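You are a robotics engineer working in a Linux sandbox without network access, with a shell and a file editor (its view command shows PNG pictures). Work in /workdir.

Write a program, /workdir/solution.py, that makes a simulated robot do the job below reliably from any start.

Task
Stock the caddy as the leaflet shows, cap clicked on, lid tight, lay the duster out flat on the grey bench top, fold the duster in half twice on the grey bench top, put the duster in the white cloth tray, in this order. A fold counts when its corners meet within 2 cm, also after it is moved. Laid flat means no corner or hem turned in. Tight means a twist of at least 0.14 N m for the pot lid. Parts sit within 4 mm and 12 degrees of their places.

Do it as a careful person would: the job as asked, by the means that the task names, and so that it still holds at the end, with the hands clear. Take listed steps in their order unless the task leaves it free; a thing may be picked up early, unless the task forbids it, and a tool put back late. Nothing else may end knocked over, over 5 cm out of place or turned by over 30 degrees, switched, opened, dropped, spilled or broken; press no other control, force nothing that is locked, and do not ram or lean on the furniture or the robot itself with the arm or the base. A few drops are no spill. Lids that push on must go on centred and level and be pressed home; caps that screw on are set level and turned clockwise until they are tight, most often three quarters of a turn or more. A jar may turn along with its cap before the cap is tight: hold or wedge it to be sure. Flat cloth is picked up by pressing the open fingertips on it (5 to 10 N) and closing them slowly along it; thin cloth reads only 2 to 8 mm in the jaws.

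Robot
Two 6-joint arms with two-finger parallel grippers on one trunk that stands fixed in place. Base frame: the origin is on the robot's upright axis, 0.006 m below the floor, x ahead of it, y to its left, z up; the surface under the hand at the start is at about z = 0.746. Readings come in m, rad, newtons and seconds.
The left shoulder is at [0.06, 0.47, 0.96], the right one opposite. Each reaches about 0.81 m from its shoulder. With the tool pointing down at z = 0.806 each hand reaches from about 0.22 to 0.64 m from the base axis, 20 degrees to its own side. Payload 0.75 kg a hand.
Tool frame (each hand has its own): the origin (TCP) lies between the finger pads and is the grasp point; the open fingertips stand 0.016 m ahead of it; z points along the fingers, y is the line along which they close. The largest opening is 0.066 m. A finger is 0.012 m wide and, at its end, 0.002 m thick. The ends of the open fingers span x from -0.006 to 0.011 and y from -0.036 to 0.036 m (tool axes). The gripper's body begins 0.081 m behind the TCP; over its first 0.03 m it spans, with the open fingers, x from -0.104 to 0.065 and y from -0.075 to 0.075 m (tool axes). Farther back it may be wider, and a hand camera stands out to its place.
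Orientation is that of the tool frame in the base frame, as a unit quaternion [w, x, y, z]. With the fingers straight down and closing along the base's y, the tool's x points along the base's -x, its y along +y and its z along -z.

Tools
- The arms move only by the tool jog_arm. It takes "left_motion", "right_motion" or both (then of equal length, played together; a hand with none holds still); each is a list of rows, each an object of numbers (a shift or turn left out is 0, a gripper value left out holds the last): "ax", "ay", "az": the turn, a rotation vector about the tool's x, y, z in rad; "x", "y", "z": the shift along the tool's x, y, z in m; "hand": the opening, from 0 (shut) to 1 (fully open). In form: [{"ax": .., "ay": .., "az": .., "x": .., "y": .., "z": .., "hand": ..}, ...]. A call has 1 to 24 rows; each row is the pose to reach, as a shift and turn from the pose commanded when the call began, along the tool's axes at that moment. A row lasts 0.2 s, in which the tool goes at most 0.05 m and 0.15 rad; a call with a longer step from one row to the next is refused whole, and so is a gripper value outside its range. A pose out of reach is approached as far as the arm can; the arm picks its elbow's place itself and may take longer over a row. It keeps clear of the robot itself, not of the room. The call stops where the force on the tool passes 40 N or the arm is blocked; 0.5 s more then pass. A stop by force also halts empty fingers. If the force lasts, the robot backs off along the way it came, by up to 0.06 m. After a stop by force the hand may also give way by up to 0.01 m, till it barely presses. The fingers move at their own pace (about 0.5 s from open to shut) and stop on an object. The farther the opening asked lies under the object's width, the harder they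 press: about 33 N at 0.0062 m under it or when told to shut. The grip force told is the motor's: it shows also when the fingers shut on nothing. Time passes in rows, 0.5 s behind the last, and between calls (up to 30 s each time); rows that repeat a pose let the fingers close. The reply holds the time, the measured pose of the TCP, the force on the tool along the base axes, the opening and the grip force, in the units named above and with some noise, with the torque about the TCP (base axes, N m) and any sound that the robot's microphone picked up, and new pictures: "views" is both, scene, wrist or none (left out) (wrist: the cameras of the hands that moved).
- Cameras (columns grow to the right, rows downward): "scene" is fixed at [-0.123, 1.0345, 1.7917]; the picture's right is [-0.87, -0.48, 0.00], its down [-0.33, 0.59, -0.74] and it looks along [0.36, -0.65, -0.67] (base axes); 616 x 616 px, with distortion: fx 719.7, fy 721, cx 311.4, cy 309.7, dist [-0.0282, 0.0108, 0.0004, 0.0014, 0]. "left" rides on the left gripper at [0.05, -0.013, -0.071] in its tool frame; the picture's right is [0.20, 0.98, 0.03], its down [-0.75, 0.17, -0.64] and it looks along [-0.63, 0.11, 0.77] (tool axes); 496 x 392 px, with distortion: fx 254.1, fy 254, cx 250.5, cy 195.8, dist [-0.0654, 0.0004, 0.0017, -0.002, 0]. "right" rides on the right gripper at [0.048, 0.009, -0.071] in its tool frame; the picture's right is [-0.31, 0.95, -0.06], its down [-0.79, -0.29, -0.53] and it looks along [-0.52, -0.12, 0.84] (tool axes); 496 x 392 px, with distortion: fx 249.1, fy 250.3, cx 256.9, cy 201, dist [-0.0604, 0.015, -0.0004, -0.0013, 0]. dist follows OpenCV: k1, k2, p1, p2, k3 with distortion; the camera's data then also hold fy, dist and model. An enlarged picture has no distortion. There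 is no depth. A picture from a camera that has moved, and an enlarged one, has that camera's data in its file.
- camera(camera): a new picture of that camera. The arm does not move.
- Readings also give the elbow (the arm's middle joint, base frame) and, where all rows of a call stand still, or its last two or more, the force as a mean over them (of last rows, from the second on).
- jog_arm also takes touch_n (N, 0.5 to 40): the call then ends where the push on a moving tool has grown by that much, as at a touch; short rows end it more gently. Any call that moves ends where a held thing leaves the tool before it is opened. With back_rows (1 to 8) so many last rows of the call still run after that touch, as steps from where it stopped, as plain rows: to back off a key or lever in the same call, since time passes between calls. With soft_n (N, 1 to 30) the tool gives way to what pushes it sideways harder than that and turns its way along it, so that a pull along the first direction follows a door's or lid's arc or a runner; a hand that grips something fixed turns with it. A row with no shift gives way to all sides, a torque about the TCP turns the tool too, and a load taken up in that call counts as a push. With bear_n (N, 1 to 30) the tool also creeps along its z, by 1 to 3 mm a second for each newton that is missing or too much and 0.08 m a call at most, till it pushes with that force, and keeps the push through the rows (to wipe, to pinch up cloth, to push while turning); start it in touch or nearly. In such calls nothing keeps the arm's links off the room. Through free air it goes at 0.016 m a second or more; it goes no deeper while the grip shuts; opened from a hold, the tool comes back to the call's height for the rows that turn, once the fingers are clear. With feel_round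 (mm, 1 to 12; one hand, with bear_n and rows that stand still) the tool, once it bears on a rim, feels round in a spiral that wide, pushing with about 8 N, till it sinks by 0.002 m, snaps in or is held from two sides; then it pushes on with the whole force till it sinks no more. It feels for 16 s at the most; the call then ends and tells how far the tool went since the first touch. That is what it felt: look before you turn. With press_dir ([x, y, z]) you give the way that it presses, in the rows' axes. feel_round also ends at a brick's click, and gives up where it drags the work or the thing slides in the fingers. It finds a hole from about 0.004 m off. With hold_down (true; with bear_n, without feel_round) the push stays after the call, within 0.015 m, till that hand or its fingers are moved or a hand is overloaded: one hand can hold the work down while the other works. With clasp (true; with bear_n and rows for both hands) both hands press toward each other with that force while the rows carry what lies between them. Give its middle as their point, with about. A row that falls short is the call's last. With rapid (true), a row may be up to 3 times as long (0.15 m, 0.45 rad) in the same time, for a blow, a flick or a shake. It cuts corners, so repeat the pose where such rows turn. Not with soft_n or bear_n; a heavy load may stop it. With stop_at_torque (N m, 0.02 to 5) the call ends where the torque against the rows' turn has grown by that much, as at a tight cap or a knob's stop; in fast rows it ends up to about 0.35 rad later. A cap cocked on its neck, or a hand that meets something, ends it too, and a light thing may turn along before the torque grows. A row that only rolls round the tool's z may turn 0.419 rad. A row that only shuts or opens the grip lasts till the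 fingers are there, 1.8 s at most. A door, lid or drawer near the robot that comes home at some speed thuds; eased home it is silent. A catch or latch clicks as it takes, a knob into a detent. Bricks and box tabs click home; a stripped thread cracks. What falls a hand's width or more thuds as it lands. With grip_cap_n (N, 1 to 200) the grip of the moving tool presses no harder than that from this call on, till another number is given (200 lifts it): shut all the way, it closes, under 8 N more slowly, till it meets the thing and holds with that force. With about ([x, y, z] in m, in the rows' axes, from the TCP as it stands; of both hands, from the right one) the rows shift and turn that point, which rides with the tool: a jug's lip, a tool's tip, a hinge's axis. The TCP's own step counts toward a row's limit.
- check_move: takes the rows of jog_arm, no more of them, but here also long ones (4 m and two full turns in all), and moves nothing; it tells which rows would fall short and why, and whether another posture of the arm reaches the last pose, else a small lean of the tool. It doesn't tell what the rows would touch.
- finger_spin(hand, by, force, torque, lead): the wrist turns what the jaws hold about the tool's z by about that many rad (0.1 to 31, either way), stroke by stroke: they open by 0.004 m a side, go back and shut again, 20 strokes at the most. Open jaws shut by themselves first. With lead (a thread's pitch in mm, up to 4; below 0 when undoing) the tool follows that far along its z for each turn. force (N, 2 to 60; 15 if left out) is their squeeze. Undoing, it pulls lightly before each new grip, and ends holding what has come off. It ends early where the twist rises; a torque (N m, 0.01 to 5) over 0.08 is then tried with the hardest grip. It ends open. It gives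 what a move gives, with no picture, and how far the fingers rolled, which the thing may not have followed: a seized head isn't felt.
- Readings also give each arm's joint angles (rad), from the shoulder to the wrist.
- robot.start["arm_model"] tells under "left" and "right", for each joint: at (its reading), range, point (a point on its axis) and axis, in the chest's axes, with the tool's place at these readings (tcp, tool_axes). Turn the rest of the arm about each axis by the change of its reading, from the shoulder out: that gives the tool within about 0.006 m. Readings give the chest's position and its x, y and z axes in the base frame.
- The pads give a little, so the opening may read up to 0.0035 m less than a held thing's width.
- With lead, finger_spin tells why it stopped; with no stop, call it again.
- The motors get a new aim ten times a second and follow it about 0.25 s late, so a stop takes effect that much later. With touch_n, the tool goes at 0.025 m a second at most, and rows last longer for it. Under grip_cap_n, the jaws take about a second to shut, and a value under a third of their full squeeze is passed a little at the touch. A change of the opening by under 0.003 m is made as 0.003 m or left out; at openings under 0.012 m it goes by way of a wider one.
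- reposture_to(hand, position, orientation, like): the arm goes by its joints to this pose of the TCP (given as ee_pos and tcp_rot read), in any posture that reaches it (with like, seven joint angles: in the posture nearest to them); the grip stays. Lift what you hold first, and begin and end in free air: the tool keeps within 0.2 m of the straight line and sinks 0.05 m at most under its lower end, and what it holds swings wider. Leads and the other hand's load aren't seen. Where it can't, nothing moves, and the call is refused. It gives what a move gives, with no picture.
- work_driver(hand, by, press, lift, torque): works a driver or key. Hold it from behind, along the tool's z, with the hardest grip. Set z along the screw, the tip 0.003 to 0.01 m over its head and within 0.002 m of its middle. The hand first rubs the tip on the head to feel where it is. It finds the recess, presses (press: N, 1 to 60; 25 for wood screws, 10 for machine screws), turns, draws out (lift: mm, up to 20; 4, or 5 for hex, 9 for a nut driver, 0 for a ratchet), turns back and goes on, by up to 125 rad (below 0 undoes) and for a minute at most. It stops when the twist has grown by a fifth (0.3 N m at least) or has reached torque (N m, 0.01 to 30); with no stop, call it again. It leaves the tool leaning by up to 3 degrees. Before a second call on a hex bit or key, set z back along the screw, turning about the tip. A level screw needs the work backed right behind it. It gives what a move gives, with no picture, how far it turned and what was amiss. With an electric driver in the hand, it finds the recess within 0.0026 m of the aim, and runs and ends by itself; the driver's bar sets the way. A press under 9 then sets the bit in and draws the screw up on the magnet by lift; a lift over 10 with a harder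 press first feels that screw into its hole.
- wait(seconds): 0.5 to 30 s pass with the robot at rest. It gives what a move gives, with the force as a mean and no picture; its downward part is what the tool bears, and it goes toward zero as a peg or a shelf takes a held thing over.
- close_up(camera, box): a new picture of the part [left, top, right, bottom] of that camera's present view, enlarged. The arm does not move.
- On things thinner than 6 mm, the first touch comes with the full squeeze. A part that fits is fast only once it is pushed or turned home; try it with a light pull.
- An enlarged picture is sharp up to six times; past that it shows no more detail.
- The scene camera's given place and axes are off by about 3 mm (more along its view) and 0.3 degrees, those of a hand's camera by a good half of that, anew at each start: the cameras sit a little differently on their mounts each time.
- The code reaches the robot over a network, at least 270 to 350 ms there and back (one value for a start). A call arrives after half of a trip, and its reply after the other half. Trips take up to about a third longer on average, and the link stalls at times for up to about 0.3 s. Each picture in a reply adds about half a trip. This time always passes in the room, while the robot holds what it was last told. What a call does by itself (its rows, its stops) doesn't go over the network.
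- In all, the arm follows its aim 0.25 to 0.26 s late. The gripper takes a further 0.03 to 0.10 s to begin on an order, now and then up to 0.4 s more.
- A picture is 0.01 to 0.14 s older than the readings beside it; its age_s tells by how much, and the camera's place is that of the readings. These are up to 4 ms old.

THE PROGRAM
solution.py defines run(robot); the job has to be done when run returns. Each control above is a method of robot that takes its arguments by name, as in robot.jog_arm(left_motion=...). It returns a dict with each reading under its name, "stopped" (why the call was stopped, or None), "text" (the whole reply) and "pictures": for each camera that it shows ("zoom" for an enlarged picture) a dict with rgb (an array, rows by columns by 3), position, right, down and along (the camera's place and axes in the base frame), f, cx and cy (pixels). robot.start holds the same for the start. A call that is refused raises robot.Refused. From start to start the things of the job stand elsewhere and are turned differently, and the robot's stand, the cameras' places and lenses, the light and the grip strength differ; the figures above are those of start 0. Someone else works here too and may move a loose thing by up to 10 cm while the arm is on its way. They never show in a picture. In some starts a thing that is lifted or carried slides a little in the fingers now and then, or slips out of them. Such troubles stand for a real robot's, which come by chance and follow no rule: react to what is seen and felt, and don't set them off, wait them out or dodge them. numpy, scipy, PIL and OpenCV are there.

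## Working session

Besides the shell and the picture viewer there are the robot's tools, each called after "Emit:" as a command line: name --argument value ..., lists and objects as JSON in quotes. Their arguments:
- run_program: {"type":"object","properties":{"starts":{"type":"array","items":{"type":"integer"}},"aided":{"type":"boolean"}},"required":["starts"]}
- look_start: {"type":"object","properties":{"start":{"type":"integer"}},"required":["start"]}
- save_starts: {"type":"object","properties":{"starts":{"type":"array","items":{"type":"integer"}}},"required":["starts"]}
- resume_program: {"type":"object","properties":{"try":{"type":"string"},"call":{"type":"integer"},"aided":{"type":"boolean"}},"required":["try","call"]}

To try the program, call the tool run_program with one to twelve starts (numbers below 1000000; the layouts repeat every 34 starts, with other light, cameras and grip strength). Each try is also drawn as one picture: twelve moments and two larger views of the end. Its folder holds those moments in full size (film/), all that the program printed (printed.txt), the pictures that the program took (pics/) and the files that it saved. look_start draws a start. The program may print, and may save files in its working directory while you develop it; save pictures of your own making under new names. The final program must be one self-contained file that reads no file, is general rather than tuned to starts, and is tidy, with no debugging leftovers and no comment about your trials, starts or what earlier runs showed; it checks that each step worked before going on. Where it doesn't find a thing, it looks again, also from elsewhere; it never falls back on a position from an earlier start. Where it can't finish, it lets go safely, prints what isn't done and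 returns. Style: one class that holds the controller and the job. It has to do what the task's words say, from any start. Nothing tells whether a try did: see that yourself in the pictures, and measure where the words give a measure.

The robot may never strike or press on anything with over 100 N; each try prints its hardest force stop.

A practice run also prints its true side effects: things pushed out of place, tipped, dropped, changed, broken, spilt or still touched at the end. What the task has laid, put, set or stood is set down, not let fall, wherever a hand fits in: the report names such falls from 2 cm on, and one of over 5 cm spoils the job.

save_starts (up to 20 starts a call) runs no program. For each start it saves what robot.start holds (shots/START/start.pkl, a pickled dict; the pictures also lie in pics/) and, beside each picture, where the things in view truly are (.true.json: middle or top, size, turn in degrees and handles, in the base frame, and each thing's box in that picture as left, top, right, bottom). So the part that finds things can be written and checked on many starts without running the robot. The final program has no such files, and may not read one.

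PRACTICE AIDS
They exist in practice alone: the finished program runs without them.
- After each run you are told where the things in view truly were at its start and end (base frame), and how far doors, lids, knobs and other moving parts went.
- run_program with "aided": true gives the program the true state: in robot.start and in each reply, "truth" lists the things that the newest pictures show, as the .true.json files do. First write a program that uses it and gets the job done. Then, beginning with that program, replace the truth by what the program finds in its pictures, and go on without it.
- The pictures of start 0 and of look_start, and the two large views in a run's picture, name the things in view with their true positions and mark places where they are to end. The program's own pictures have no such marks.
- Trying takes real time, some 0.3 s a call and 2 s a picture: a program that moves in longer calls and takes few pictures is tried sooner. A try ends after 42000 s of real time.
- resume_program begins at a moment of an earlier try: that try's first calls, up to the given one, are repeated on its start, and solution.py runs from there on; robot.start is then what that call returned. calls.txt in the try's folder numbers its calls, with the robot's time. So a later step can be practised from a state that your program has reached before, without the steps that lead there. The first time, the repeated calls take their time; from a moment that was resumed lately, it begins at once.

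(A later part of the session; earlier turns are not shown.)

View /workdir/tmp/o.png

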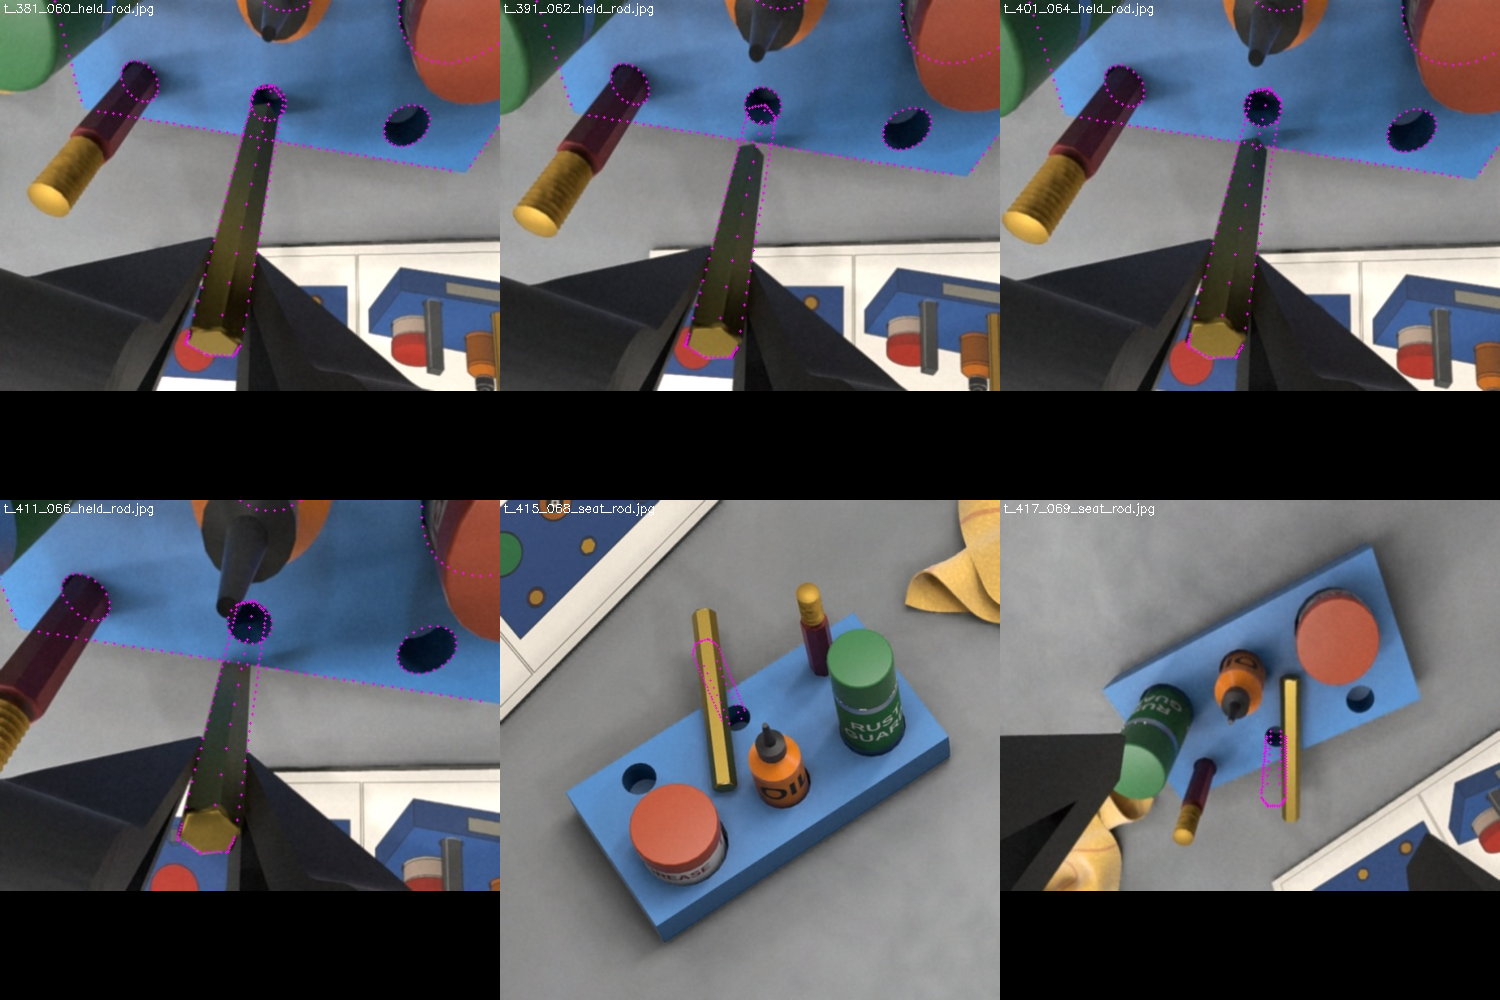

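```bash
cd /workdir && grep -l 'fit_load' tmp/*.py; grep -l 'lying_poses' tmp/*.py; grep -l "seat " tmp/*.py; ls runs | cut -c1-3 | uniq -c | awk '$1>3{printf "%s(%s) ",$2,$1}'; for f in $(grep -l 'fit_load' tmp/*.py | xargs ls -t | head -2); do echo "## $f"; head -40 $f | cut -c1-220; done
```

```text
tmp/hb3.py
tmp/t33.py
tmp/r11.py
tmp/e3.py
024(6) 026(8) 027(8) 028(8) 085(12) 093(12) 094(12) 095(12) 096(12) 117(12) 126(12) 128(12) 129(12) 133(12) ## tmp/t33.py
from dev.util import *
# refit of held bars from logs
for run,ns in (('128_start115',(356,367,377)),):
    j=state(run,'part');Vs=views(run);log={e['n']:e for e in pickle.load(open(f'runs/{run}/log.pkl','rb'))}
    grip=None
    for n in ns:
        vs=[load(Vs[k]) for k in ((n-1,n) if n!=377 else (375,376))];tool=log[n]['tool']['left']
        if grip is None:
            lean=np.arccos(-tool[2,2]);grip=max((grip_of(.078,s*lean) for s in (-1,1)),key=lambda g:(tool@g)[2,2])
        g=tool@grip;s,f=j.fit_load(vs,'stone',g,.078*UP)
        print(n,s,np.degrees(turn_vector((inverse(g)@f)[:3,:3])),[length(np.cross(unit(f[:3,3]-v['eye']),f[:3,2])) for v in vs])
        g=g@hinge(about_y(-.7),.078*UP);s,f=j.fit_load(vs,'stone',g,.078*UP)
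        print('  ',s,np.degrees(turn_vector((inverse(g)@f)[:3,:3])),[length(np.cross(unit(x[:3,3]-v['eye']),x[:3,2])) for v in vs for x in (g,f)])
m=j.mount['left'][:3,3]
for name in BARS: print(name,[(l,round(float(length(np.cross(unit(g[:3,3]-m),g[:3,2]))),2)) for l in LEANS for g in [grip_of(GRIP_AT[name],l)]])
j=state('128_start124','part');log={e['n']:e for e in pickle.load(open(f'runs/128_start124/log.pkl','rb'))};print(log[306]['tool']['left'],j.seat('brush')[:3,3])
j=state('128_start121','part');j.tow_caddy=lambda *a:print('tow',a[:2]);j.fetch('pot')
## tmp/hb3.py
from dev.util import *
import lib
names=sys.argv[1].split(',')
H=[o for o in pickle.load(open('tmp/held.pkl','rb')) if o['name'] in names and o['tilt']<2]
def test(tag):
  E=[]
  for o in H:
    n=o['name'];vs=o.setdefault('vs',None) or [load(e) for e in o['v']];o['vs']=vs
    f=pose(about_z(bearing(o['tool'][:,1])-np.pi/2),o['centre']-HEIGHT[n]/2*UP);pv=GRIP_AT[n]*UP;r=[]
    for g in (f,f@shifted(hinge(about_y(.2),pv),[.002,0,.008])):
        s,F=Job.fit_load(vs,n,g,pv)
        F2=fit_pose(vs,lib.outline_of(n,True),F,np.array([0.015,0.05,0,0.002,0.001,0.003])/2,(0.0012,0.0007),pv)[0]
        r+=[s,length(flat(F2[:3,3]-f[:3,3]))*1e3,(F2-f)[2,3]*1e3,np.degrees(np.arccos(F2[2,2]))]
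    E.append(r)
    if max(r[1],r[5],abs(r[2]),abs(r[6]))>4: print(' ',o['run'],n,np.array(r))
  E=np.array(E);print(tag,len(E),'median',np.median(E,0),'p90',np.percentile(np.abs(E),90,axis=0))
test('old')
if 'oil' in names:
  old=lib.outline_of
  for tag,B in (('new',[(0.014,0.001,0.058,"orange",True,True),(0.014,0.001,0.012,"any",True,False),(0.0078,0.069,0.078,"black",True,True),(0.0017,0.088,0.1,"black",False,True)]),):
    def oo(name,m=False):
        if m and name=='oil':
            def f(eye):
                e=band_outline(B[:1],eye);return e[:-1]+[(*e[-1][:2],'any')]+band_outline(B[2:],eye)[:-1]
            return f
        return old(name,m)
    lib.outline_of=oo;test(tag)
```

```bash
cd /workdir && export PYTHONPATH=$PYTHONPATH:. && cat > tmp/hb4.py <<'EOF'
from dev.util import *
import re
H=[]
for d in sorted(glob.glob('runs/*')):
    run=d[5:]
    if run[:3] not in ('094','095','096','117','126','128','129','133'): continue
    try: N=open(d+'/notes.txt').read();Vs=views(run);log={e['n']:e for e in pickle.load(open(d+'/log.pkl','rb'))}
    except Exception as e: continue
    grip={};cnt={}
    for m in re.finditer(r'\[(\d+) [\d.]+\] (load|closed left|seat) (brush|rod|stone) (.*)',N):
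        n,name=int(m[1]),m[3]
        if m[2]=='closed left': grip.pop(name,None);continue
        ks=[k for k in Vs if k<=n]
        fs=[f for f in glob.glob(d+'/state_*') if int(f.split('state_')[1].split('_')[0])<n]
        if not fs: continue
        j=Dev.__new__(Dev);j.__dict__.update(pickle.load(open(max(fs,key=lambda f:int(f.split('state_')[1].split('_')[0])),'rb')))
        T={}
        for k in sorted(log):
            if k<=n: T.update({t['name']:t for t in log[k]['reply'].get('truth',[])})
        t=T[TRUE[name]];c=carry(inverse(j.to_true()),t['centre'])
        cad=inverse(j.to_true())@pose(about_z(np.radians(T['care caddy']['yaw'])),np.array(T['care caddy']['centre'])-[0,0,.015])
        if m[2]=='seat':
            v=load(Vs[ks[-1]]);cad=fit_pose([v],caddy_outline,cad,np.array([0,0,5,1,1,0])*.005,np.geomspace(.005,.001,6))[0];j.place['caddy']=cad
            H.append(dict(kind='seat',run=run,n=n,name=name,v=[Vs[ks[-1]]],guess=j.seat(name),centre=c,tilt=t['tilt'],level=j.level));continue
        k=max(k for k in ks if Vs[k][1]['args']['camera']=='left');tool=log[k]['tool']['left']
        v=load(Vs[k]);cad2=fit_pose([v],caddy_outline,cad,np.array([0,0,5,1,1,0])*.005,np.geomspace(.005,.001,6))[0];j.place['caddy']=cad2
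        if name not in grip: grip[name]=inverse(tool)@pose(about_z(bearing(tool[:,1])-np.pi/2),j.seat(name,.042)[:3,3])
        H.append(dict(kind='load',run=run,n=n,name=name,v=[Vs[k],Vs[k+1]],guess=tool@grip[name],centre=c+(cad2-cad)[:3,3],tilt=t['tilt'],level=j.level,tool=tool))
        cnt[name]=cnt.get(name,0)+1
    if max(cnt.values(),default=0)>1: print(run,cnt)
pickle.dump(H,open('tmp/held2.pkl','wb'));print(len(H),sum(o['kind']=='seat' for o in H))
EOF
python build.py - >/dev/null; time python tmp/hb4.py
```

```text
095_start37 {'brush': 1, 'rod': 2, 'stone': 1}
095_start41 {'brush': 4, 'rod': 1}
095_start42 {'brush': 1, 'rod': 3, 'stone': 1}
095_start45 {'brush': 1, 'rod': 2, 'stone': 1}
095_start52 {'brush': 1, 'rod': 2, 'stone': 1}
095_start54 {'brush': 1, 'rod': 2, 'stone': 1}
096_start39 {'brush': 1, 'rod': 2, 'stone': 1}
096_start58 {'brush': 8, 'rod': 1, 'stone': 1}
117_start70 {'brush': 7}
117_start80 {'brush': 3, 'rod': 1, 'stone': 2}
117_start89 {'brush': 1, 'rod': 1, 'stone': 2}
117_start92 {'brush': 5, 'rod': 1, 'stone': 2}
117_start98 {'brush': 2, 'rod': 3, 'stone': 1}
126_start102 {'brush': 1, 'rod': 3, 'stone': 1}
126_start104 {'brush': 3, 'rod': 1, 'stone': 1}
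126_start105 {'brush': 1, 'rod': 2, 'stone': 2}
126_start109 {'brush': 1, 'rod': 2, 'stone': 1}
126_start111 {'brush': 2, 'rod': 1, 'stone': 1}
126_start112 {'brush': 1, 'rod': 2, 'stone': 2}
126_start113 {'brush': 1, 'rod': 1, 'stone': 2}
128_start115 {'brush': 1, 'rod': 2, 'stone': 3}
128_start116 {'brush': 1, 'rod': 2, 'stone': 1}
129_start134 {'brush': 3, 'rod': 1, 'stone': 1}
133_start138 {'brush': 2, 'rod': 4, 'stone': 1}
507 228
real	0m35.711s
user	0m31.818s
sys	0m0.868s
```

```bash
cd /workdir && export PYTHONPATH=$PYTHONPATH:. && rm tmp/o.png; cat > tmp/t40.py <<'EOF'
from dev.util import *
H=[o for o in pickle.load(open('tmp/held2.pkl','rb')) if o['kind']=='load' and o['name']=='rod'][-60::3]
ims=[]
for o in H:
    v=load(o['v'][0]);p=project(v,carry(o['guess'],.015*UP)).astype(int)
    h,s,val=cv2.split(v['hsv'])
    blue=ramp(np.abs(h-216),30,22)*ramp(s,.3,.45)
    grey=tint(v,'grey')
    crop=lambda a:cv2.getRectSubPix(a,(150,200),(float(p[0]),float(p[1])+20))
    ims.append(np.hstack([crop(bgr(v['image']**.7)),crop((np.dstack([blue,0*blue,grey])*255).astype(np.uint8))]))
cv2.imwrite('tmp/o.png',np.vstack([np.hstack(ims[i:i+5]) for i in range(0,20,5)]))
EOF
python tmp/t40.py
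```

```text
(no output)
```

View /workdir/tmp/o.png

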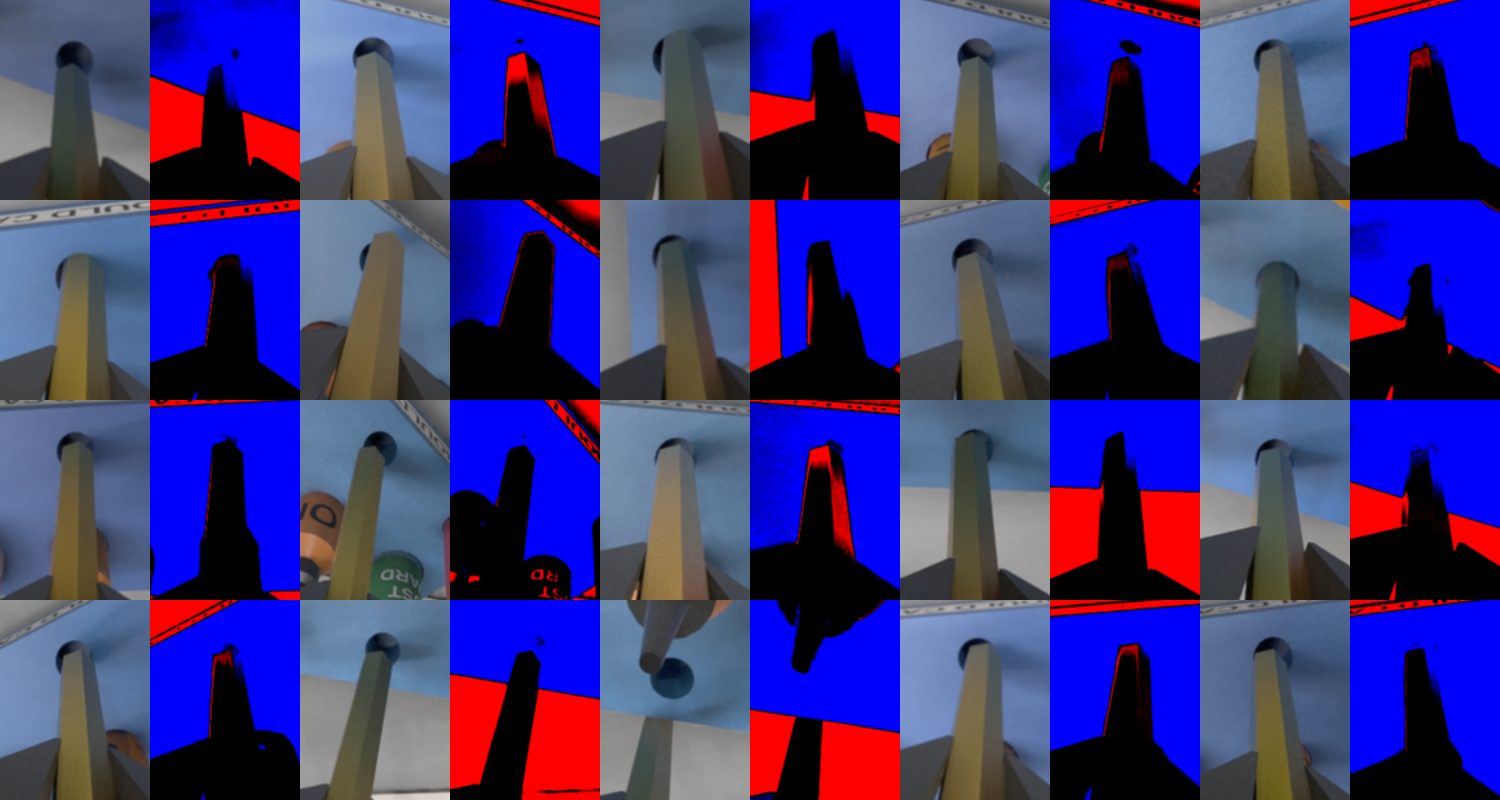

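```bash
cd /workdir && export PYTHONPATH=$PYTHONPATH:. && grep -n '"any"' src/*.py | cut -c1-170; python dev/show.py find_edges edge_offsets 2>/dev/null; grep -n "^def " src/20_vision.py | tr '\n' ' ' | sed 's/def //g; s/([^)]*)//g'; grep -n "fit_load\|outline_of(name, True)\|outline_of(.*True" src/*.py | cut -c1-170
```

```text
src/10_head.py:93:BANDS = {"can": [(0.0176, 0.025, 0.074, "green", False, False), (0.005, 0.101, 0.101, "any", False, True)],
src/10_head.py:101:POT_WALL = [(0.0216, 0.001, 0.036, "any", True, False)]
src/20_vision.py:166:            edges.append(line_outline(top[i], low[i], "any", 0.0015 * sides))
src/20_vision.py:178:        return [*edges[:-1], (*edges[-1][:2], "any"), *band_outline(NOZZLE, eye)[:-1]]
src/20_vision.py:187:        return lambda eye: [(points, directions, {"brass": "any", "red": "maroon"}.get(colour, colour))
src/20_vision.py:201:                                 + LEAFLET_RISE / 2, "any"))
src/20_vision.py:206:            edge for side in (-1, 1) for edge in frame_outline(box_corners(REST_RAIL) + side * RAIL_AT * EX, "any")[1::2]]
src/20_vision.py:224:            inner, outer = (sample(view["image"] if colour == "any" else tint(view, colour), side) for side in pixels)
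src/20_vision.py:225:            step = 3 * length(inner - outer) if colour == "any" else inner - outer
src/20_vision.py:253:        if colour != "any":
src/20_vision.py:329:    for colour in set(colours) - {"any", "slate"}:
4:camera_pose: 9:make_view: 21:project: 26:sight_lines: 32:in_picture: 36:sample: 44:tint: 69:level_grid: 76:match_pattern: 90:outside_box: 94:caddy_pattern: 100:slab_pattern: 105:bench_pattern: 110:line_outline: 115:arc_outline: 120:frame_outline: 124:caddy_outline: 130:band_outline: 152:bar_outline: 174:close_outline: 184:outline_of: 210:likely_poses: 237:contrast: 243:agreement: 262:polish: 276:lying_poses: 309:trace_edges: 343:fit_pose, noise=0.001): 375:align_caddy: 395:ring_area: 399:ring_depth: 404:even_ring: 411:match_tray: 421:rim_of: 431:rim_corners: 448:rim_box: src/60_stock.py:215:        score, seen = self.fit_load(views, name, frame, carry(inverse(self.held[giver][1]), PADS) * UP)
src/60_stock.py:232:    def fit_load(views, name, guess, pivot):
src/60_stock.py:237:        outline, spread = outline_of(name, True), [0.015, 0.05, 0.05 * (name in BARS), 0.002, 0.0012, 0.003]
src/60_stock.py:346:        score, frame = self.fit_load(views, name, guess, pivot)
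src/60_stock.py:348:        frame, found, _ = fit_pose(views, outline_of(name, True), frame, spread / 2, (0.0012, 0.0007), pivot)
src/60_stock.py:451:            return [(points[shown], directions[shown], colour) for points, directions, colour in outline_of(name, True)(eye)
```

```bash
cd /workdir && export PYTHONPATH=$PYTHONPATH:. && python dev/show.py trace_edges
```

```text
def trace_edges(view, frame, edges, reach):
    """Look across each model edge for the true one.

    Gives the model points, the normals of the planes through the eye and the
    edges found, and a weight that is 0 where nothing was found.
    """
    local = np.vstack([edge[0] for edge in edges])
    colours = np.concatenate([[edge[2]] * len(edge[0]) for edge in edges])
    points = carry(frame, local)
    pixels = project(view, points)
    along = unit(project(view, points + 1e-4 * np.vstack([edge[1] for edge in edges]) @ frame[:3, :3].T) - pixels)
    outward = np.stack([-along[:, 1], along[:, 0]], -1)
    span = max(2.5, reach * view["lens"][0, 0] / np.median(length(points - view["eye"])))
    step = max(0.5, span / 30)
    gap = max(1, round(2.0 / step))
    count = int(span / step)
    offsets = np.arange(-count - gap, count + gap + 1) * step
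    across = pixels[:, None] + offsets[:, None] * outward[:, None]
    slope = length(np.gradient(sample(view["image"], across), axis=1))[:, gap:-gap] / min(step, 1.0)
    score = np.sqrt(slope)
    for colour in set(colours) - {"any", "slate"}:
        share = sample(tint(view, colour), across[colours == colour])
        score[colours == colour] *= ramp(share[:, :-2 * gap] - share[:, 2 * gap:], 0.03, 0.5)
    offsets = offsets[gap:-gap]
    best = (score * (1 - 0.4 * (offsets / span) ** 2)).argmax(1)
    rows = np.arange(len(best))
    near = slope * (np.abs(offsets - offsets[best][:, None]) <= max(2.5, step))
    near = np.maximum(near - 0.6 * near.max(1, keepdims=True), 1e-12)
    found = pixels + outward * ((near * offsets).sum(1) / near.sum(1))[:, None]
    weight = ramp(score[rows, best], 0.08, 0.16) * in_picture(view, found, 4)
    planes = unit(np.cross(sight_lines(view, found), sight_lines(view, found + along)))
    return local, planes, weight
```

```bash
cd /workdir && export PYTHONPATH=$PYTHONPATH:. && cat > tmp/hb5.py <<'EOF'
from dev.util import *
import lib
mode,names=sys.argv[1],sys.argv[2].split(',')
A=pickle.load(open('tmp/held2.pkl','rb'))
old_tint,old_outline,old_agree=lib.tint,lib.outline_of,lib.agreement
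def tint2(view,colour):
    if colour=='metal' and colour not in view:
        h,s,v=cv2.split(view['hsv']);view[colour]=(1-ramp(np.abs(h-216),30,22)*ramp(s,.35,.5)).astype(np.float32)
    return old_tint(view,colour)
def outline2(name,close=False):
    if close and name=='rod': return lambda eye:[(p,d,'metal') if c=='brass' else (p,d,c) for p,d,c in bar_outline(name,eye)]
    return old_outline(name,close)
if mode!='old': lib.tint=tint2;lib.outline_of=outline2
def fit_load(views,name,guess,pivot,level):
        outline, spread = lib.outline_of(name, True), [0.015, 0.05, 0.05 * (name in BARS), 0.002, 0.0012, 0.003]
        rolls = (0.0, np.pi / 6) if name == "rod" else (0.0,)
        def blue(frames):
            p=frames[...,None,:3,3]+np.arange(.002,.06,.003)[:,None]*frames[...,None,:3,2]
            return W*((1-sample(tint2(views[0],'metal'),project(views[0],p)))*(p[...,2]>level+.033)).mean(-1)
        options = [polish(views, outline, guess @ pose(about_z(roll), 0), spread, pivot) for roll in rolls]
        slides = np.array([guess @ shifted(hinge(about_y(pitch), pivot), [x, 0, z]) for pitch, x, z in itertools.product(
            sorted(np.arange(-14, 15) * 0.06, key=abs), np.arange(-3, 4) * 0.003, np.arange(-6, 7) * 0.003)])
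        askew = np.min([length(np.cross(unit(slides[:, :3, 3] - view["eye"]), slides[:, :3, 2])) for view in views], 0)
        doubts = 0.04 + (name in BARS) * (0.15 * ramp(askew, 0.25, 0.15) + 0.06 * length(slides[:, :3, 2] - guess[:3, 2]))
        best = (np.mean([agreement(view, outline, slides, 0.002) for view in views], 0) - doubts-blue(slides)).argmax()
        score, frame = polish(views, outline, slides[best], spread, pivot)
        return max([(s-blue(f),f,blue(f)) for s,f in options + [(score - doubts[best], frame)]], key=lambda entry: entry[0])
W=.6*(mode=='pen')
for name in names:
    E=[]
    for o in A:
        if o['kind']!='load' or o['name']!=name or o['run'][:3] in ('094',): continue
        vs=[load(e) for e in o['v']];pv=GRIP_AT[name]*UP
        s,F,b=fit_load(vs,name,o['guess'],pv,o['level'])
        F=fit_pose(vs,old_outline(name,True),F,np.array([0.015,0.05,.05,0.002,0.001,0.003])/2,(0.0012,0.0007),pv)[0]
        e=carry(F,HEIGHT[name]/2*UP)-o['centre'];t=np.degrees(np.arccos(F[2,2]))
        E.append([s,b,length(flat(e))*1e3,e[2]*1e3,t-o['tilt']])
        if abs(E[-1][4])>2.6 or E[-1][2]>2.5 or b>.03: print(' ',o['run'],o['n'],name,np.array(E[-1]),'true tilt',o['tilt'])
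    E=np.array(E);print(mode,name,len(E),'median',np.median(E,0),'p90',np.percentile(np.abs(E),90,axis=0))
EOF
(python tmp/hb5.py old rod > tmp/a.txt &  python tmp/hb5.py pen rod > tmp/b.txt; wait); cat tmp/a.txt tmp/b.txt
```

```text
  095_start35 332 rod [   0.78    0.      0.58   -1.11 -178.32] true tilt 179
  095_start37 367 rod [   0.57    0.      0.52   -0.08 -175.8 ] true tilt 178
  095_start37 376 rod [   0.57    0.      0.91    3.36 -173.61] true tilt 179
  095_start41 403 rod [   0.5     0.      2.4    -2.12 -174.34] true tilt 178
  095_start42 535 rod [ 0.56  0.    2.76 -0.95  3.21] true tilt 1
  095_start42 546 rod [ 0.46  0.   10.43 -3.49 -8.73] true tilt 13
  095_start53 514 rod [   0.76    0.      0.14   -0.91 -178.85] true tilt 179
  095_start54 339 rod [   0.58    0.      0.54   -3.39 -177.35] true tilt 180
  095_start54 347 rod [   0.57    0.      1.22    0.26 -172.91] true tilt 178
  096_start34 391 rod [   0.79    0.      1.39   -0.4  -178.93] true tilt 180
  096_start39 360 rod [   0.69    0.      0.23    0.83 -178.12] true tilt 179
  096_start39 371 rod [   0.66    0.      0.24    1.17 -177.58] true tilt 180
  096_start40 384 rod [   0.75    0.      0.86   -0.03 -178.49] true tilt 179
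  096_start44 321 rod [   0.73    0.      0.26   -1.39 -178.44] true tilt 179
  096_start47 314 rod [   0.66    0.      0.52   -0.48 -178.41] true tilt 179
  096_start48 310 rod [   0.8     0.      1.13   -0.24 -177.89] true tilt 179
  096_start56 329 rod [   0.64    0.      0.62    0.7  -179.65] true tilt 180
  096_start57 335 rod [   0.78    0.      0.14    0.25 -179.69] true tilt 180
  096_start58 376 rod [   0.72    0.      0.82    0.31 -178.67] true tilt 179
  117_start101 334 rod [   0.81    0.      0.47   -1.08 -179.47] true tilt 180
  117_start69 347 rod [   0.78    0.      0.62   -0.5  -179.53] true tilt 180
  117_start80 663 rod [   0.67    0.      1.89   -0.42 -178.69] true tilt 179
  117_start81 319 rod [   0.76    0.      1.49    0.66 -177.88] true tilt 179
  117_start84 401 rod [   0.75    0.      0.54   -0.02 -178.06] true tilt 179
  117_start92 390 rod [   0.79    0.      0.49   -1.15 -179.76] true tilt 180
  126_start102 345 rod [   0.72    0.      1.78   -2.47 -175.65] true tilt 180
  126_start102 354 rod [   0.71    0.      0.31   -0.06 -177.89] true tilt 179
  126_start102 362 rod [   0.67    0.      0.24   -4.61 -172.98] true tilt 178
  126_start103 361 rod [   0.79    0.      0.91   -0.47 -178.33] true tilt 179
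  126_start104 344 rod [   0.76    0.      0.48    0.24 -179.64] true tilt 180
  126_start105 349 rod [   0.8     0.      0.56    0.38 -179.51] true tilt 180
  126_start105 359 rod [   0.7     0.      0.52    3.84 -175.89] true tilt 179
  126_start106 308 rod [ 0.5   0.    3.27 -1.52  3.51] true tilt 0
  126_start107 380 rod [   0.79    0.      0.44   -0.6  -178.6 ] true tilt 179
  126_start109 350 rod [   0.77    0.      0.68    0.12 -172.48] true tilt 176
  126_start109 360 rod [   0.77    0.      1.01    0.12 -177.69] true tilt 179
  126_start110 518 rod [ 0.51  0.    3.21 -8.51  0.86] true tilt 1
  126_start111 315 rod [   0.75    0.      1.36   -1.29 -178.01] true tilt 179
  126_start112 332 rod [   0.49    0.      1.51    0.42 -177.59] true tilt 179
  126_start112 344 rod [   0.52    0.      0.25   -0.93 -176.22] true tilt 178
  128_start115 314 rod [   0.67    0.      0.9     4.85 -178.38] true tilt 179
  128_start115 329 rod [   0.65    0.      1.33    0.47 -177.29] true tilt 179
  128_start116 340 rod [   0.71    0.      0.68   -0.07 -178.69] true tilt 179
  128_start116 348 rod [   0.65    0.      0.97    8.06 -176.63] true tilt 179
  128_start118 423 rod [   0.81    0.      0.23   -0.35 -179.58] true tilt 180
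  128_start122 335 rod [   0.76    0.      0.37    0.73 -178.06] true tilt 179
  128_start125 368 rod [   0.75    0.      2.04    0.83 -178.85] true tilt 180
  129_start126 343 rod [   0.78    0.      0.26   -0.74 -178.26] true tilt 179
  129_start130 331 rod [   0.77    0.      0.98    0.9  -179.56] true tilt 180
  129_start134 434 rod [   0.8     0.      1.41   -1.45 -178.15] true tilt 179
  129_start135 352 rod [   0.76    0.      0.62    0.11 -179.54] true tilt 180
  129_start137 331 rod [   0.5     0.      1.68   -0.55 -176.73] true tilt 179
  133_start136 344 rod [   0.72    0.      0.6    -0.57 -179.89] true tilt 180
  133_start138 391 rod [  0.45   0.     4.75  -2.56 -10.31] true tilt 12
  133_start138 401 rod [  0.47   0.     6.16  -2.57 -12.62] true tilt 13
  133_start138 411 rod [  0.47   0.     7.11  -4.73 -13.38] true tilt 20
  133_start139 364 rod [   0.75    0.      0.27    1.02 -178.54] true tilt 179
  133_start141 380 rod [   0.81    0.      0.48    0.57 -177.81] true tilt 179
  133_start142 384 rod [   0.48    0.      1.98   -2.52 -174.15] true tilt 177
  133_start143 343 rod [   0.76    0.      0.66   -0.53 -171.46] true tilt 176
  133_start167 370 rod [   0.77    0.      0.17   -0.91 -178.12] true tilt 179
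old rod 93 median [   0.74    0.      0.79   -0.42 -175.65] p90 [  0.79   0.     2.03   3.47 179.5 ]
  095_start35 332 rod [   0.7     0.      0.59   -1.12 -178.31] true tilt 179
  095_start37 367 rod [   0.57    0.      0.73   -0.41 -176.55] true tilt 178
  095_start37 376 rod [   0.53    0.      1.77    2.65 -172.54] true tilt 179
  095_start41 403 rod [   0.5     0.      2.4    -2.12 -174.34] true tilt 178
  095_start42 546 rod [ 0.38  0.    2.69 -1.57  0.73] true tilt 13
  095_start53 514 rod [   0.74    0.      0.17   -0.91 -178.93] true tilt 179
  095_start54 339 rod [   0.54    0.      0.34   -0.99 -179.47] true tilt 180
  095_start54 347 rod [   0.52    0.      1.58    4.89 -170.91] true tilt 178
  096_start34 391 rod [   0.78    0.      1.4    -0.38 -178.96] true tilt 180
  096_start39 360 rod [   0.66    0.      0.34    1.   -178.17] true tilt 179
  096_start39 371 rod [   0.61    0.      0.64   17.61 -178.07] true tilt 180
  096_start40 384 rod [   0.73    0.      0.74    0.16 -178.63] true tilt 179
  096_start44 321 rod [   0.66    0.      0.21   -1.23 -178.41] true tilt 179
  096_start47 314 rod [   0.65    0.      0.38   -0.07 -178.34] true tilt 179
  096_start48 310 rod [   0.73    0.      1.19   -0.   -177.77] true tilt 179
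  096_start56 329 rod [   0.6     0.      0.63    0.63 -179.62] true tilt 180
  096_start57 335 rod [   0.76    0.      0.2     0.5  -179.49] true tilt 180
  096_start58 376 rod [   0.66    0.      0.78    0.72 -178.53] true tilt 179
  117_start101 334 rod [   0.71    0.      0.48   -0.93 -179.41] true tilt 180
  117_start69 347 rod [   0.76    0.      0.61   -0.28 -179.49] true tilt 180
  117_start80 663 rod [   0.72    0.      1.49    0.56 -177.72] true tilt 179
  117_start81 319 rod [   0.71    0.      1.51    0.62 -177.93] true tilt 179
  117_start84 401 rod [   0.7     0.      0.53   -0.01 -178.07] true tilt 179
  117_start92 390 rod [   0.71    0.      0.62   -1.44 -179.9 ] true tilt 180
  126_start102 345 rod [   0.75    0.      0.57   -0.8  -179.43] true tilt 180
  126_start102 354 rod [   0.68    0.      0.52   -0.5  -177.99] true tilt 179
  126_start102 362 rod [   0.64    0.      0.72   -4.13 -172.7 ] true tilt 178
  126_start103 361 rod [   0.77    0.      0.93   -0.29 -178.53] true tilt 179
  126_start104 344 rod [   0.75    0.      0.49    0.2  -179.62] true tilt 180
  126_start105 349 rod [   0.7     0.      0.46    0.63 -179.45] true tilt 180
  126_start105 359 rod [   0.6     0.      0.62    7.41 -175.54] true tilt 179
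  126_start107 380 rod [   0.73    0.      0.43   -0.63 -178.6 ] true tilt 179
  126_start109 350 rod [   0.77    0.      0.7     0.18 -172.49] true tilt 176
  126_start109 360 rod [   0.77    0.      1.      0.18 -177.69] true tilt 179
  126_start111 315 rod [   0.69    0.      1.39   -0.68 -178.28] true tilt 179
  126_start112 332 rod [   0.47    0.      0.72   -1.16 -178.39] true tilt 179
  126_start112 344 rod [   0.5     0.      0.2    -1.13 -176.21] true tilt 178
  128_start115 314 rod [   0.64    0.      1.04    3.85 -177.47] true tilt 179
  128_start115 329 rod [   0.57    0.      1.3     1.82 -176.08] true tilt 179
  128_start116 340 rod [   0.71    0.      0.66   -0.28 -178.54] true tilt 179
  128_start116 348 rod [   0.59    0.      0.64    8.57 -176.14] true tilt 179
  128_start118 423 rod [   0.72    0.      0.25   -0.4  -179.58] true tilt 180
  128_start122 335 rod [   0.71    0.      0.39    0.73 -178.07] true tilt 179
  128_start125 368 rod [   0.72    0.      2.16    1.29 -179.26] true tilt 180
  129_start126 343 rod [   0.76    0.      0.28   -0.74 -178.26] true tilt 179
  129_start130 331 rod [   0.7     0.      1.01    1.49 -179.31] true tilt 180
  129_start134 434 rod [   0.79    0.      1.55   -2.05 -178.27] true tilt 179
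  129_start135 352 rod [   0.74    0.      0.62    0.16 -179.53] true tilt 180
  129_start137 331 rod [   0.44    0.      1.55   -2.37 -178.21] true tilt 179
  133_start136 344 rod [   0.61    0.      0.53   -0.16 -179.72] true tilt 180
  133_start138 401 rod [ 0.45  0.    0.54 -1.9  -4.9 ] true tilt 13
  133_start138 411 rod [ 0.33  0.    7.65 -8.38 -6.89] true tilt 20
  133_start139 364 rod [   0.73    0.      0.24    1.19 -178.61] true tilt 179
  133_start141 380 rod [   0.77    0.      0.48    1.16 -177.91] true tilt 179
  133_start142 384 rod [   0.46    0.      2.31   -3.04 -173.94] true tilt 177
  133_start143 343 rod [   0.73    0.      0.67   -0.44 -171.42] true tilt 176
  133_start167 370 rod [   0.76    0.      0.13   -1.04 -178.13] true tilt 179
pen rod 93 median [   0.7     0.      0.7    -0.32 -175.54] p90 [  0.77   0.     1.57   3.66 179.45]
```

```bash
cd /workdir && export PYTHONPATH=$PYTHONPATH:. && sed -i "s/t-o\['tilt'\]\]/t-min(o['tilt'],180-o['tilt'])]/; s/>2.6 or E\[-1\]\[2\]>2.5/>3.5 or E[-1][2]>3/" tmp/hb5.py && (python tmp/hb5.py metal rod,brush,stone > tmp/a.txt &  python tmp/hb5.py pen rod,brush,stone > tmp/b.txt; wait); cat tmp/a.txt tmp/b.txt | tr -s ' '
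```

```text
 095_start37 376 rod [0.53 0. 1.77 2.65 5.46] true tilt 179
 095_start42 546 rod [ 0.39 0. 2.5 -3.03 -6.67] true tilt 13
 095_start54 347 rod [0.52 0. 1.58 4.89 5.09] true tilt 178
 133_start138 401 rod [ 0.45 0. 0.54 -1.9 -4.9 ] true tilt 13
 133_start138 411 rod [ 0.37 0. 10.17 -6.87 -18.67] true tilt 20
metal rod 93 median [ 0.7 0. 0.7 -0.32 0.01] p90 [0.77 0. 1.57 3.66 1.91]
 095_start37 333 brush [ 0.5 0. 3.82 -0.68 1.93] true tilt 1
 095_start41 360 brush [0.36 0. 2.49 0.74 6.27] true tilt 1
 095_start41 375 brush [0.37 0. 2.15 1.6 3.9 ] true tilt 2
 096_start58 300 brush [ 0.44 0. 1.42 -2.31 -4.04] true tilt 12
 096_start58 310 brush [ 0.4 0. 3.21 -8.56 -9.92] true tilt 16
 096_start58 319 brush [ 0.22 0. 2.82 -6.43 -7.89] true tilt 14
 096_start58 329 brush [ 0.24 0. 2.96 -8.46 -8.56] true tilt 12
 096_start58 339 brush [ 0.22 0. 4.63 -18.1 0.44] true tilt 9
 117_start70 313 brush [ 0.32 0. 1.67 -0.99 -6.27] true tilt 13
 117_start70 323 brush [ 0.4 0. 0.36 0.34 -5.38] true tilt 18
 117_start70 343 brush [ 0.4 0. 2.08 -0.58 -4.34] true tilt 18
 117_start92 311 brush [ 0.39 0. 0.55 -1.89 3.81] true tilt 1
 117_start92 346 brush [ 0.3 0. 0.94 -8.2 5.77] true tilt 0
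 117_start92 358 brush [ 0.28 0. 2.13 -13.1 5.96] true tilt 0
 117_start98 328 brush [ 0.3 0. 2.12 -7.35 -3.78] true tilt 10
 126_start102 311 brush [ 0.5 0. 2.59 -0.24 3.98] true tilt 0
 126_start111 283 brush [ 0.55 0. 1.06 -2.63 -3.6 ] true tilt 10
 129_start134 396 brush [ 0.63 0. 2.81 -2.84 -5.04] true tilt 14
 129_start134 401 brush [ 0.63 0. 0.9 -2.94 -3.59] true tilt 5
 129_start137 299 brush [ 0.41 0. 3.49 -3.24 1.79] true tilt 2
metal brush 105 median [ 0.51 0. 0.99 -0.67 0.34] p90 [0.61 0. 2.54 4.98 4.01]
 095_start37 403 stone [0.46 0. 3.78 0.26 3.77] true tilt 1
 117_start80 710 stone [ 0.46 0. 2.26 0.6 -4.67] true tilt 173
 117_start92 435 stone [ 0.57 0. 5.15 -0.92 5.62] true tilt 179
 126_start112 404 stone [ 0.45 0. 4.61 -2.83 -2.77] true tilt 3
 133_start167 403 stone [0.55 0. 1.31 1.03 4.63] true tilt 0
metal stone 81 median [0.58 0. 0.84 0.07 0.29] p90 [0.64 0. 2.3 2.26 2.07]
 095_start37 376 rod [0.53 0. 1.77 2.65 5.46] true tilt 179
 095_start54 347 rod [0.52 0. 1.58 4.89 5.09] true tilt 178
 133_start138 401 rod [ 0.45 0. 0.54 -1.9 -4.9 ] true tilt 13
 133_start138 411 rod [ 0.33 0. 7.65 -8.38 -6.89] true tilt 20
pen rod 93 median [ 0.7 0. 0.7 -0.32 0.03] p90 [0.77 0. 1.57 3.66 1.82]
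 095_start37 333 brush [ 0.5 0. 3.82 -0.68 1.93] true tilt 1
 095_start41 360 brush [0.36 0. 2.49 0.74 6.27] true tilt 1
 095_start41 375 brush [0.37 0. 2.15 1.6 3.9 ] true tilt 2
 096_start58 300 brush [ 0.44 0. 1.42 -2.31 -4.04] true tilt 12
 096_start58 319 brush [ 0.19 0.02 3.17 -4.51 -10.54] true tilt 14
 117_start70 313 brush [ 0.32 0. 1.67 -0.99 -6.27] true tilt 13
 117_start70 323 brush [ 0.4 0. 0.36 0.34 -5.38] true tilt 18
 117_start70 343 brush [ 0.4 0. 2.08 -0.58 -4.34] true tilt 18
 117_start92 311 brush [ 0.39 0. 0.55 -1.89 3.81] true tilt 1
 117_start92 346 brush [ 0.31 0. 3.33 -4.88 0.95] true tilt 0
 117_start92 358 brush [ 0.28 0. 2.13 -13.1 5.96] true tilt 0
 117_start98 328 brush [ 0.3 0. 2.12 -7.35 -3.78] true tilt 10
 126_start102 311 brush [ 0.5 0. 2.59 -0.24 3.98] true tilt 0
 126_start111 283 brush [ 0.55 0. 1.06 -2.63 -3.6 ] true tilt 10
 129_start134 396 brush [ 0.63 0. 2.81 -2.84 -5.04] true tilt 14
 129_start134 401 brush [ 0.63 0. 0.9 -2.94 -3.59] true tilt 5
 129_start137 299 brush [ 0.41 0. 3.49 -3.24 1.79] true tilt 2
pen brush 105 median [ 0.51 0. 0.97 -0.67 0.25] p90 [0.61 0. 2.46 4.34 3.8 ]
 095_start37 403 stone [0.46 0. 3.78 0.26 3.77] true tilt 1
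 117_start80 710 stone [ 0.46 0. 2.26 0.6 -4.67] true tilt 173
 117_start92 435 stone [ 0.57 0. 5.15 -0.92 5.62] true tilt 179
 126_start112 404 stone [ 0.45 0. 4.61 -2.83 -2.77] true tilt 3
 133_start167 403 stone [0.55 0. 1.31 1.03 4.63] true tilt 0
pen stone 81 median [0.58 0. 0.84 0.07 0.29] p90 [0.64 0. 2.3 2.26 2.07]
```

```bash
cd /workdir && export PYTHONPATH=$PYTHONPATH:. && cat > tmp/e1.py <<'EOF'
from dev.ed import *
sub('20_vision.py','''        elif colour == "slate":
''','''        elif colour == "not blue":
            share = 1 - ramp(np.abs(hue - HUES["blue"][0]), 30, 22) * ramp(saturation, 0.35, 0.5)
        elif colour == "slate":
''')
sub('20_vision.py','{"brass": "any", "red": "maroon"}','{"brass": "not blue", "red": "maroon"}')
sub('20_vision.py','set(colours) - {"any", "slate"}','set(colours) - {"any", "slate", "not blue"}')
put('60_stock.py','fit_load','''
    def fit_load(self, views, name, guess, pivot):
        """The pose of a held part, which may have slid or swung between the pads: (score, pose).

        A swing that shows a bar end on is doubted, since the fingers' edges fit so small an outline,
        and so is a pose in which the caddy would show through it.
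        """
        def see_through(frames):
            axis = frames[..., None, :3, 3] + np.arange(0.002, 0.06, 0.003)[:, None] * frames[..., None, :3, 2]
            blue = 1 - sample(tint(views[0], "not blue"), project(views[0], axis))
            return 0.6 * (name in BARS) * (blue * (axis[..., 2] > self.level + CADDY_SIZE[2] + 0.003)).mean(-1)

        outline, spread = outline_of(name, True), [0.015, 0.05, 0.05 * (name in BARS), 0.002, 0.0012, 0.003]
        rolls = (0.0, np.pi / 6) if name == "rod" else (0.0,)
        options = [polish(views, outline, guess @ pose(about_z(roll), 0), spread, pivot) for roll in rolls]
        slides = np.array([guess @ shifted(hinge(about_y(pitch), pivot), [x, 0, z]) for pitch, x, z in itertools.product(
            sorted(np.arange(-14, 15) * 0.06, key=abs), np.arange(-3, 4) * 0.003, np.arange(-6, 7) * 0.003)])
        askew = np.min([length(np.cross(unit(slides[:, :3, 3] - view["eye"]), slides[:, :3, 2])) for view in views], 0)
        doubts = 0.04 + (name in BARS) * (0.15 * ramp(askew, 0.25, 0.15) + 0.06 * length(slides[:, :3, 2] - guess[:3, 2]))
        best = (np.mean([agreement(view, outline, slides, 0.002) for view in views], 0) - doubts - see_through(slides)).argmax()
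        score, frame = polish(views, outline, slides[best], spread, pivot)
        options.append((score - doubts[best], frame))
        return max(((score - see_through(frame), frame) for score, frame in options), key=lambda entry: entry[0])
''')
EOF
python tmp/e1.py; python build.py - >/dev/null; cat > tmp/hb6.py <<'EOF'
from dev.util import *
A=[o for o in pickle.load(open('tmp/held2.pkl','rb')) if o['kind']=='seat']
def sc(view,name,seat):
    def outline(eye):
        return [(points[shown], directions[shown], colour) for points, directions, colour in outline_of(name, True)(eye)
                for shown in [points[:, 2] > CADDY_SIZE[2] + 0.002 - SEATS[name][1]] if shown.any()]
    s,f=polish([view], outline, seat, [0.02, 0.02, 0.4, 0.001, 0.001, 0.002], 0 * UP)
    axis=carry(f,np.outer(np.arange(.023,.08,.003),UP))
    return s,(1-sample(tint(view,'not blue'),project(view,axis))).mean()
R={}
for o in A:
    v=load(o['v'][0]);n=o['name'];ok=min(o['tilt'],180-o['tilt'])<15
    r=sc(v,n,o['guess']);R.setdefault((n,ok),[]).append(r)
    if not ok or r[1]>.1: print(o['run'],o['n'],n,ok,np.array(r))
    for m in list(BARS)[list(BARS).index(n)+1:]:
        R.setdefault((m,'empty'),[]).append(sc(v,m,o['guess']@pose(np.eye(3),[HOLES[m][0]-HOLES[n][0],0,0])))
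for k,r in sorted(R.items(),key=str): r=np.array(r);print(k,len(r),np.percentile(r[:,0],[0,5,25,50,95,100]),np.percentile(r[:,1],[0,5,50,95,100]),np.percentile(r@[1,-.6],[0,5,50,95,100]))
EOF
python tmp/hb6.py
```

```text
117_start80 714 stone False [0.85 0.  ]
128_start115 387 stone False [0.27 0.  ]
128_start115 389 stone False [0.39 0.42]
128_start115 391 stone False [0.4  0.45]
133_start138 415 rod False [0.45 0.31]
133_start138 417 rod False [0.49 0.54]
('brush', True) 75 [0.43 0.6  0.68 0.7  0.76 0.8 ] [0.   0.   0.   0.   0.01] [0.43 0.6  0.7  0.76 0.8 ]
('rod', 'empty') 75 [0.05 0.1  0.19 0.26 0.48 0.56] [0.   0.23 0.86 1.   1.  ] [-0.55 -0.44 -0.29  0.22  0.49]
('rod', False) 2 [0.45 0.45 0.46 0.47 0.49 0.49] [0.31 0.32 0.42 0.53 0.54] [0.16 0.17 0.21 0.26 0.26]
('rod', True) 73 [0.45 0.67 0.75 0.79 0.85 0.87] [0. 0. 0. 0. 0.] [0.45 0.67 0.79 0.85 0.87]
('stone', 'empty') 150 [0.   0.07 0.1  0.14 0.27 0.32] [0.   0.12 0.74 1.   1.  ] [-0.6  -0.51 -0.32  0.07  0.3 ]
('stone', False) 4 [0.27 0.29 0.36 0.4  0.79 0.85] [0.   0.   0.21 0.45 0.45] [0.13 0.13 0.21 0.77 0.85]
('stone', True) 74 [0.37 0.41 0.52 0.59 0.72 0.78] [0.   0.   0.   0.   0.03] [0.37 0.41 0.59 0.72 0.78]
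```

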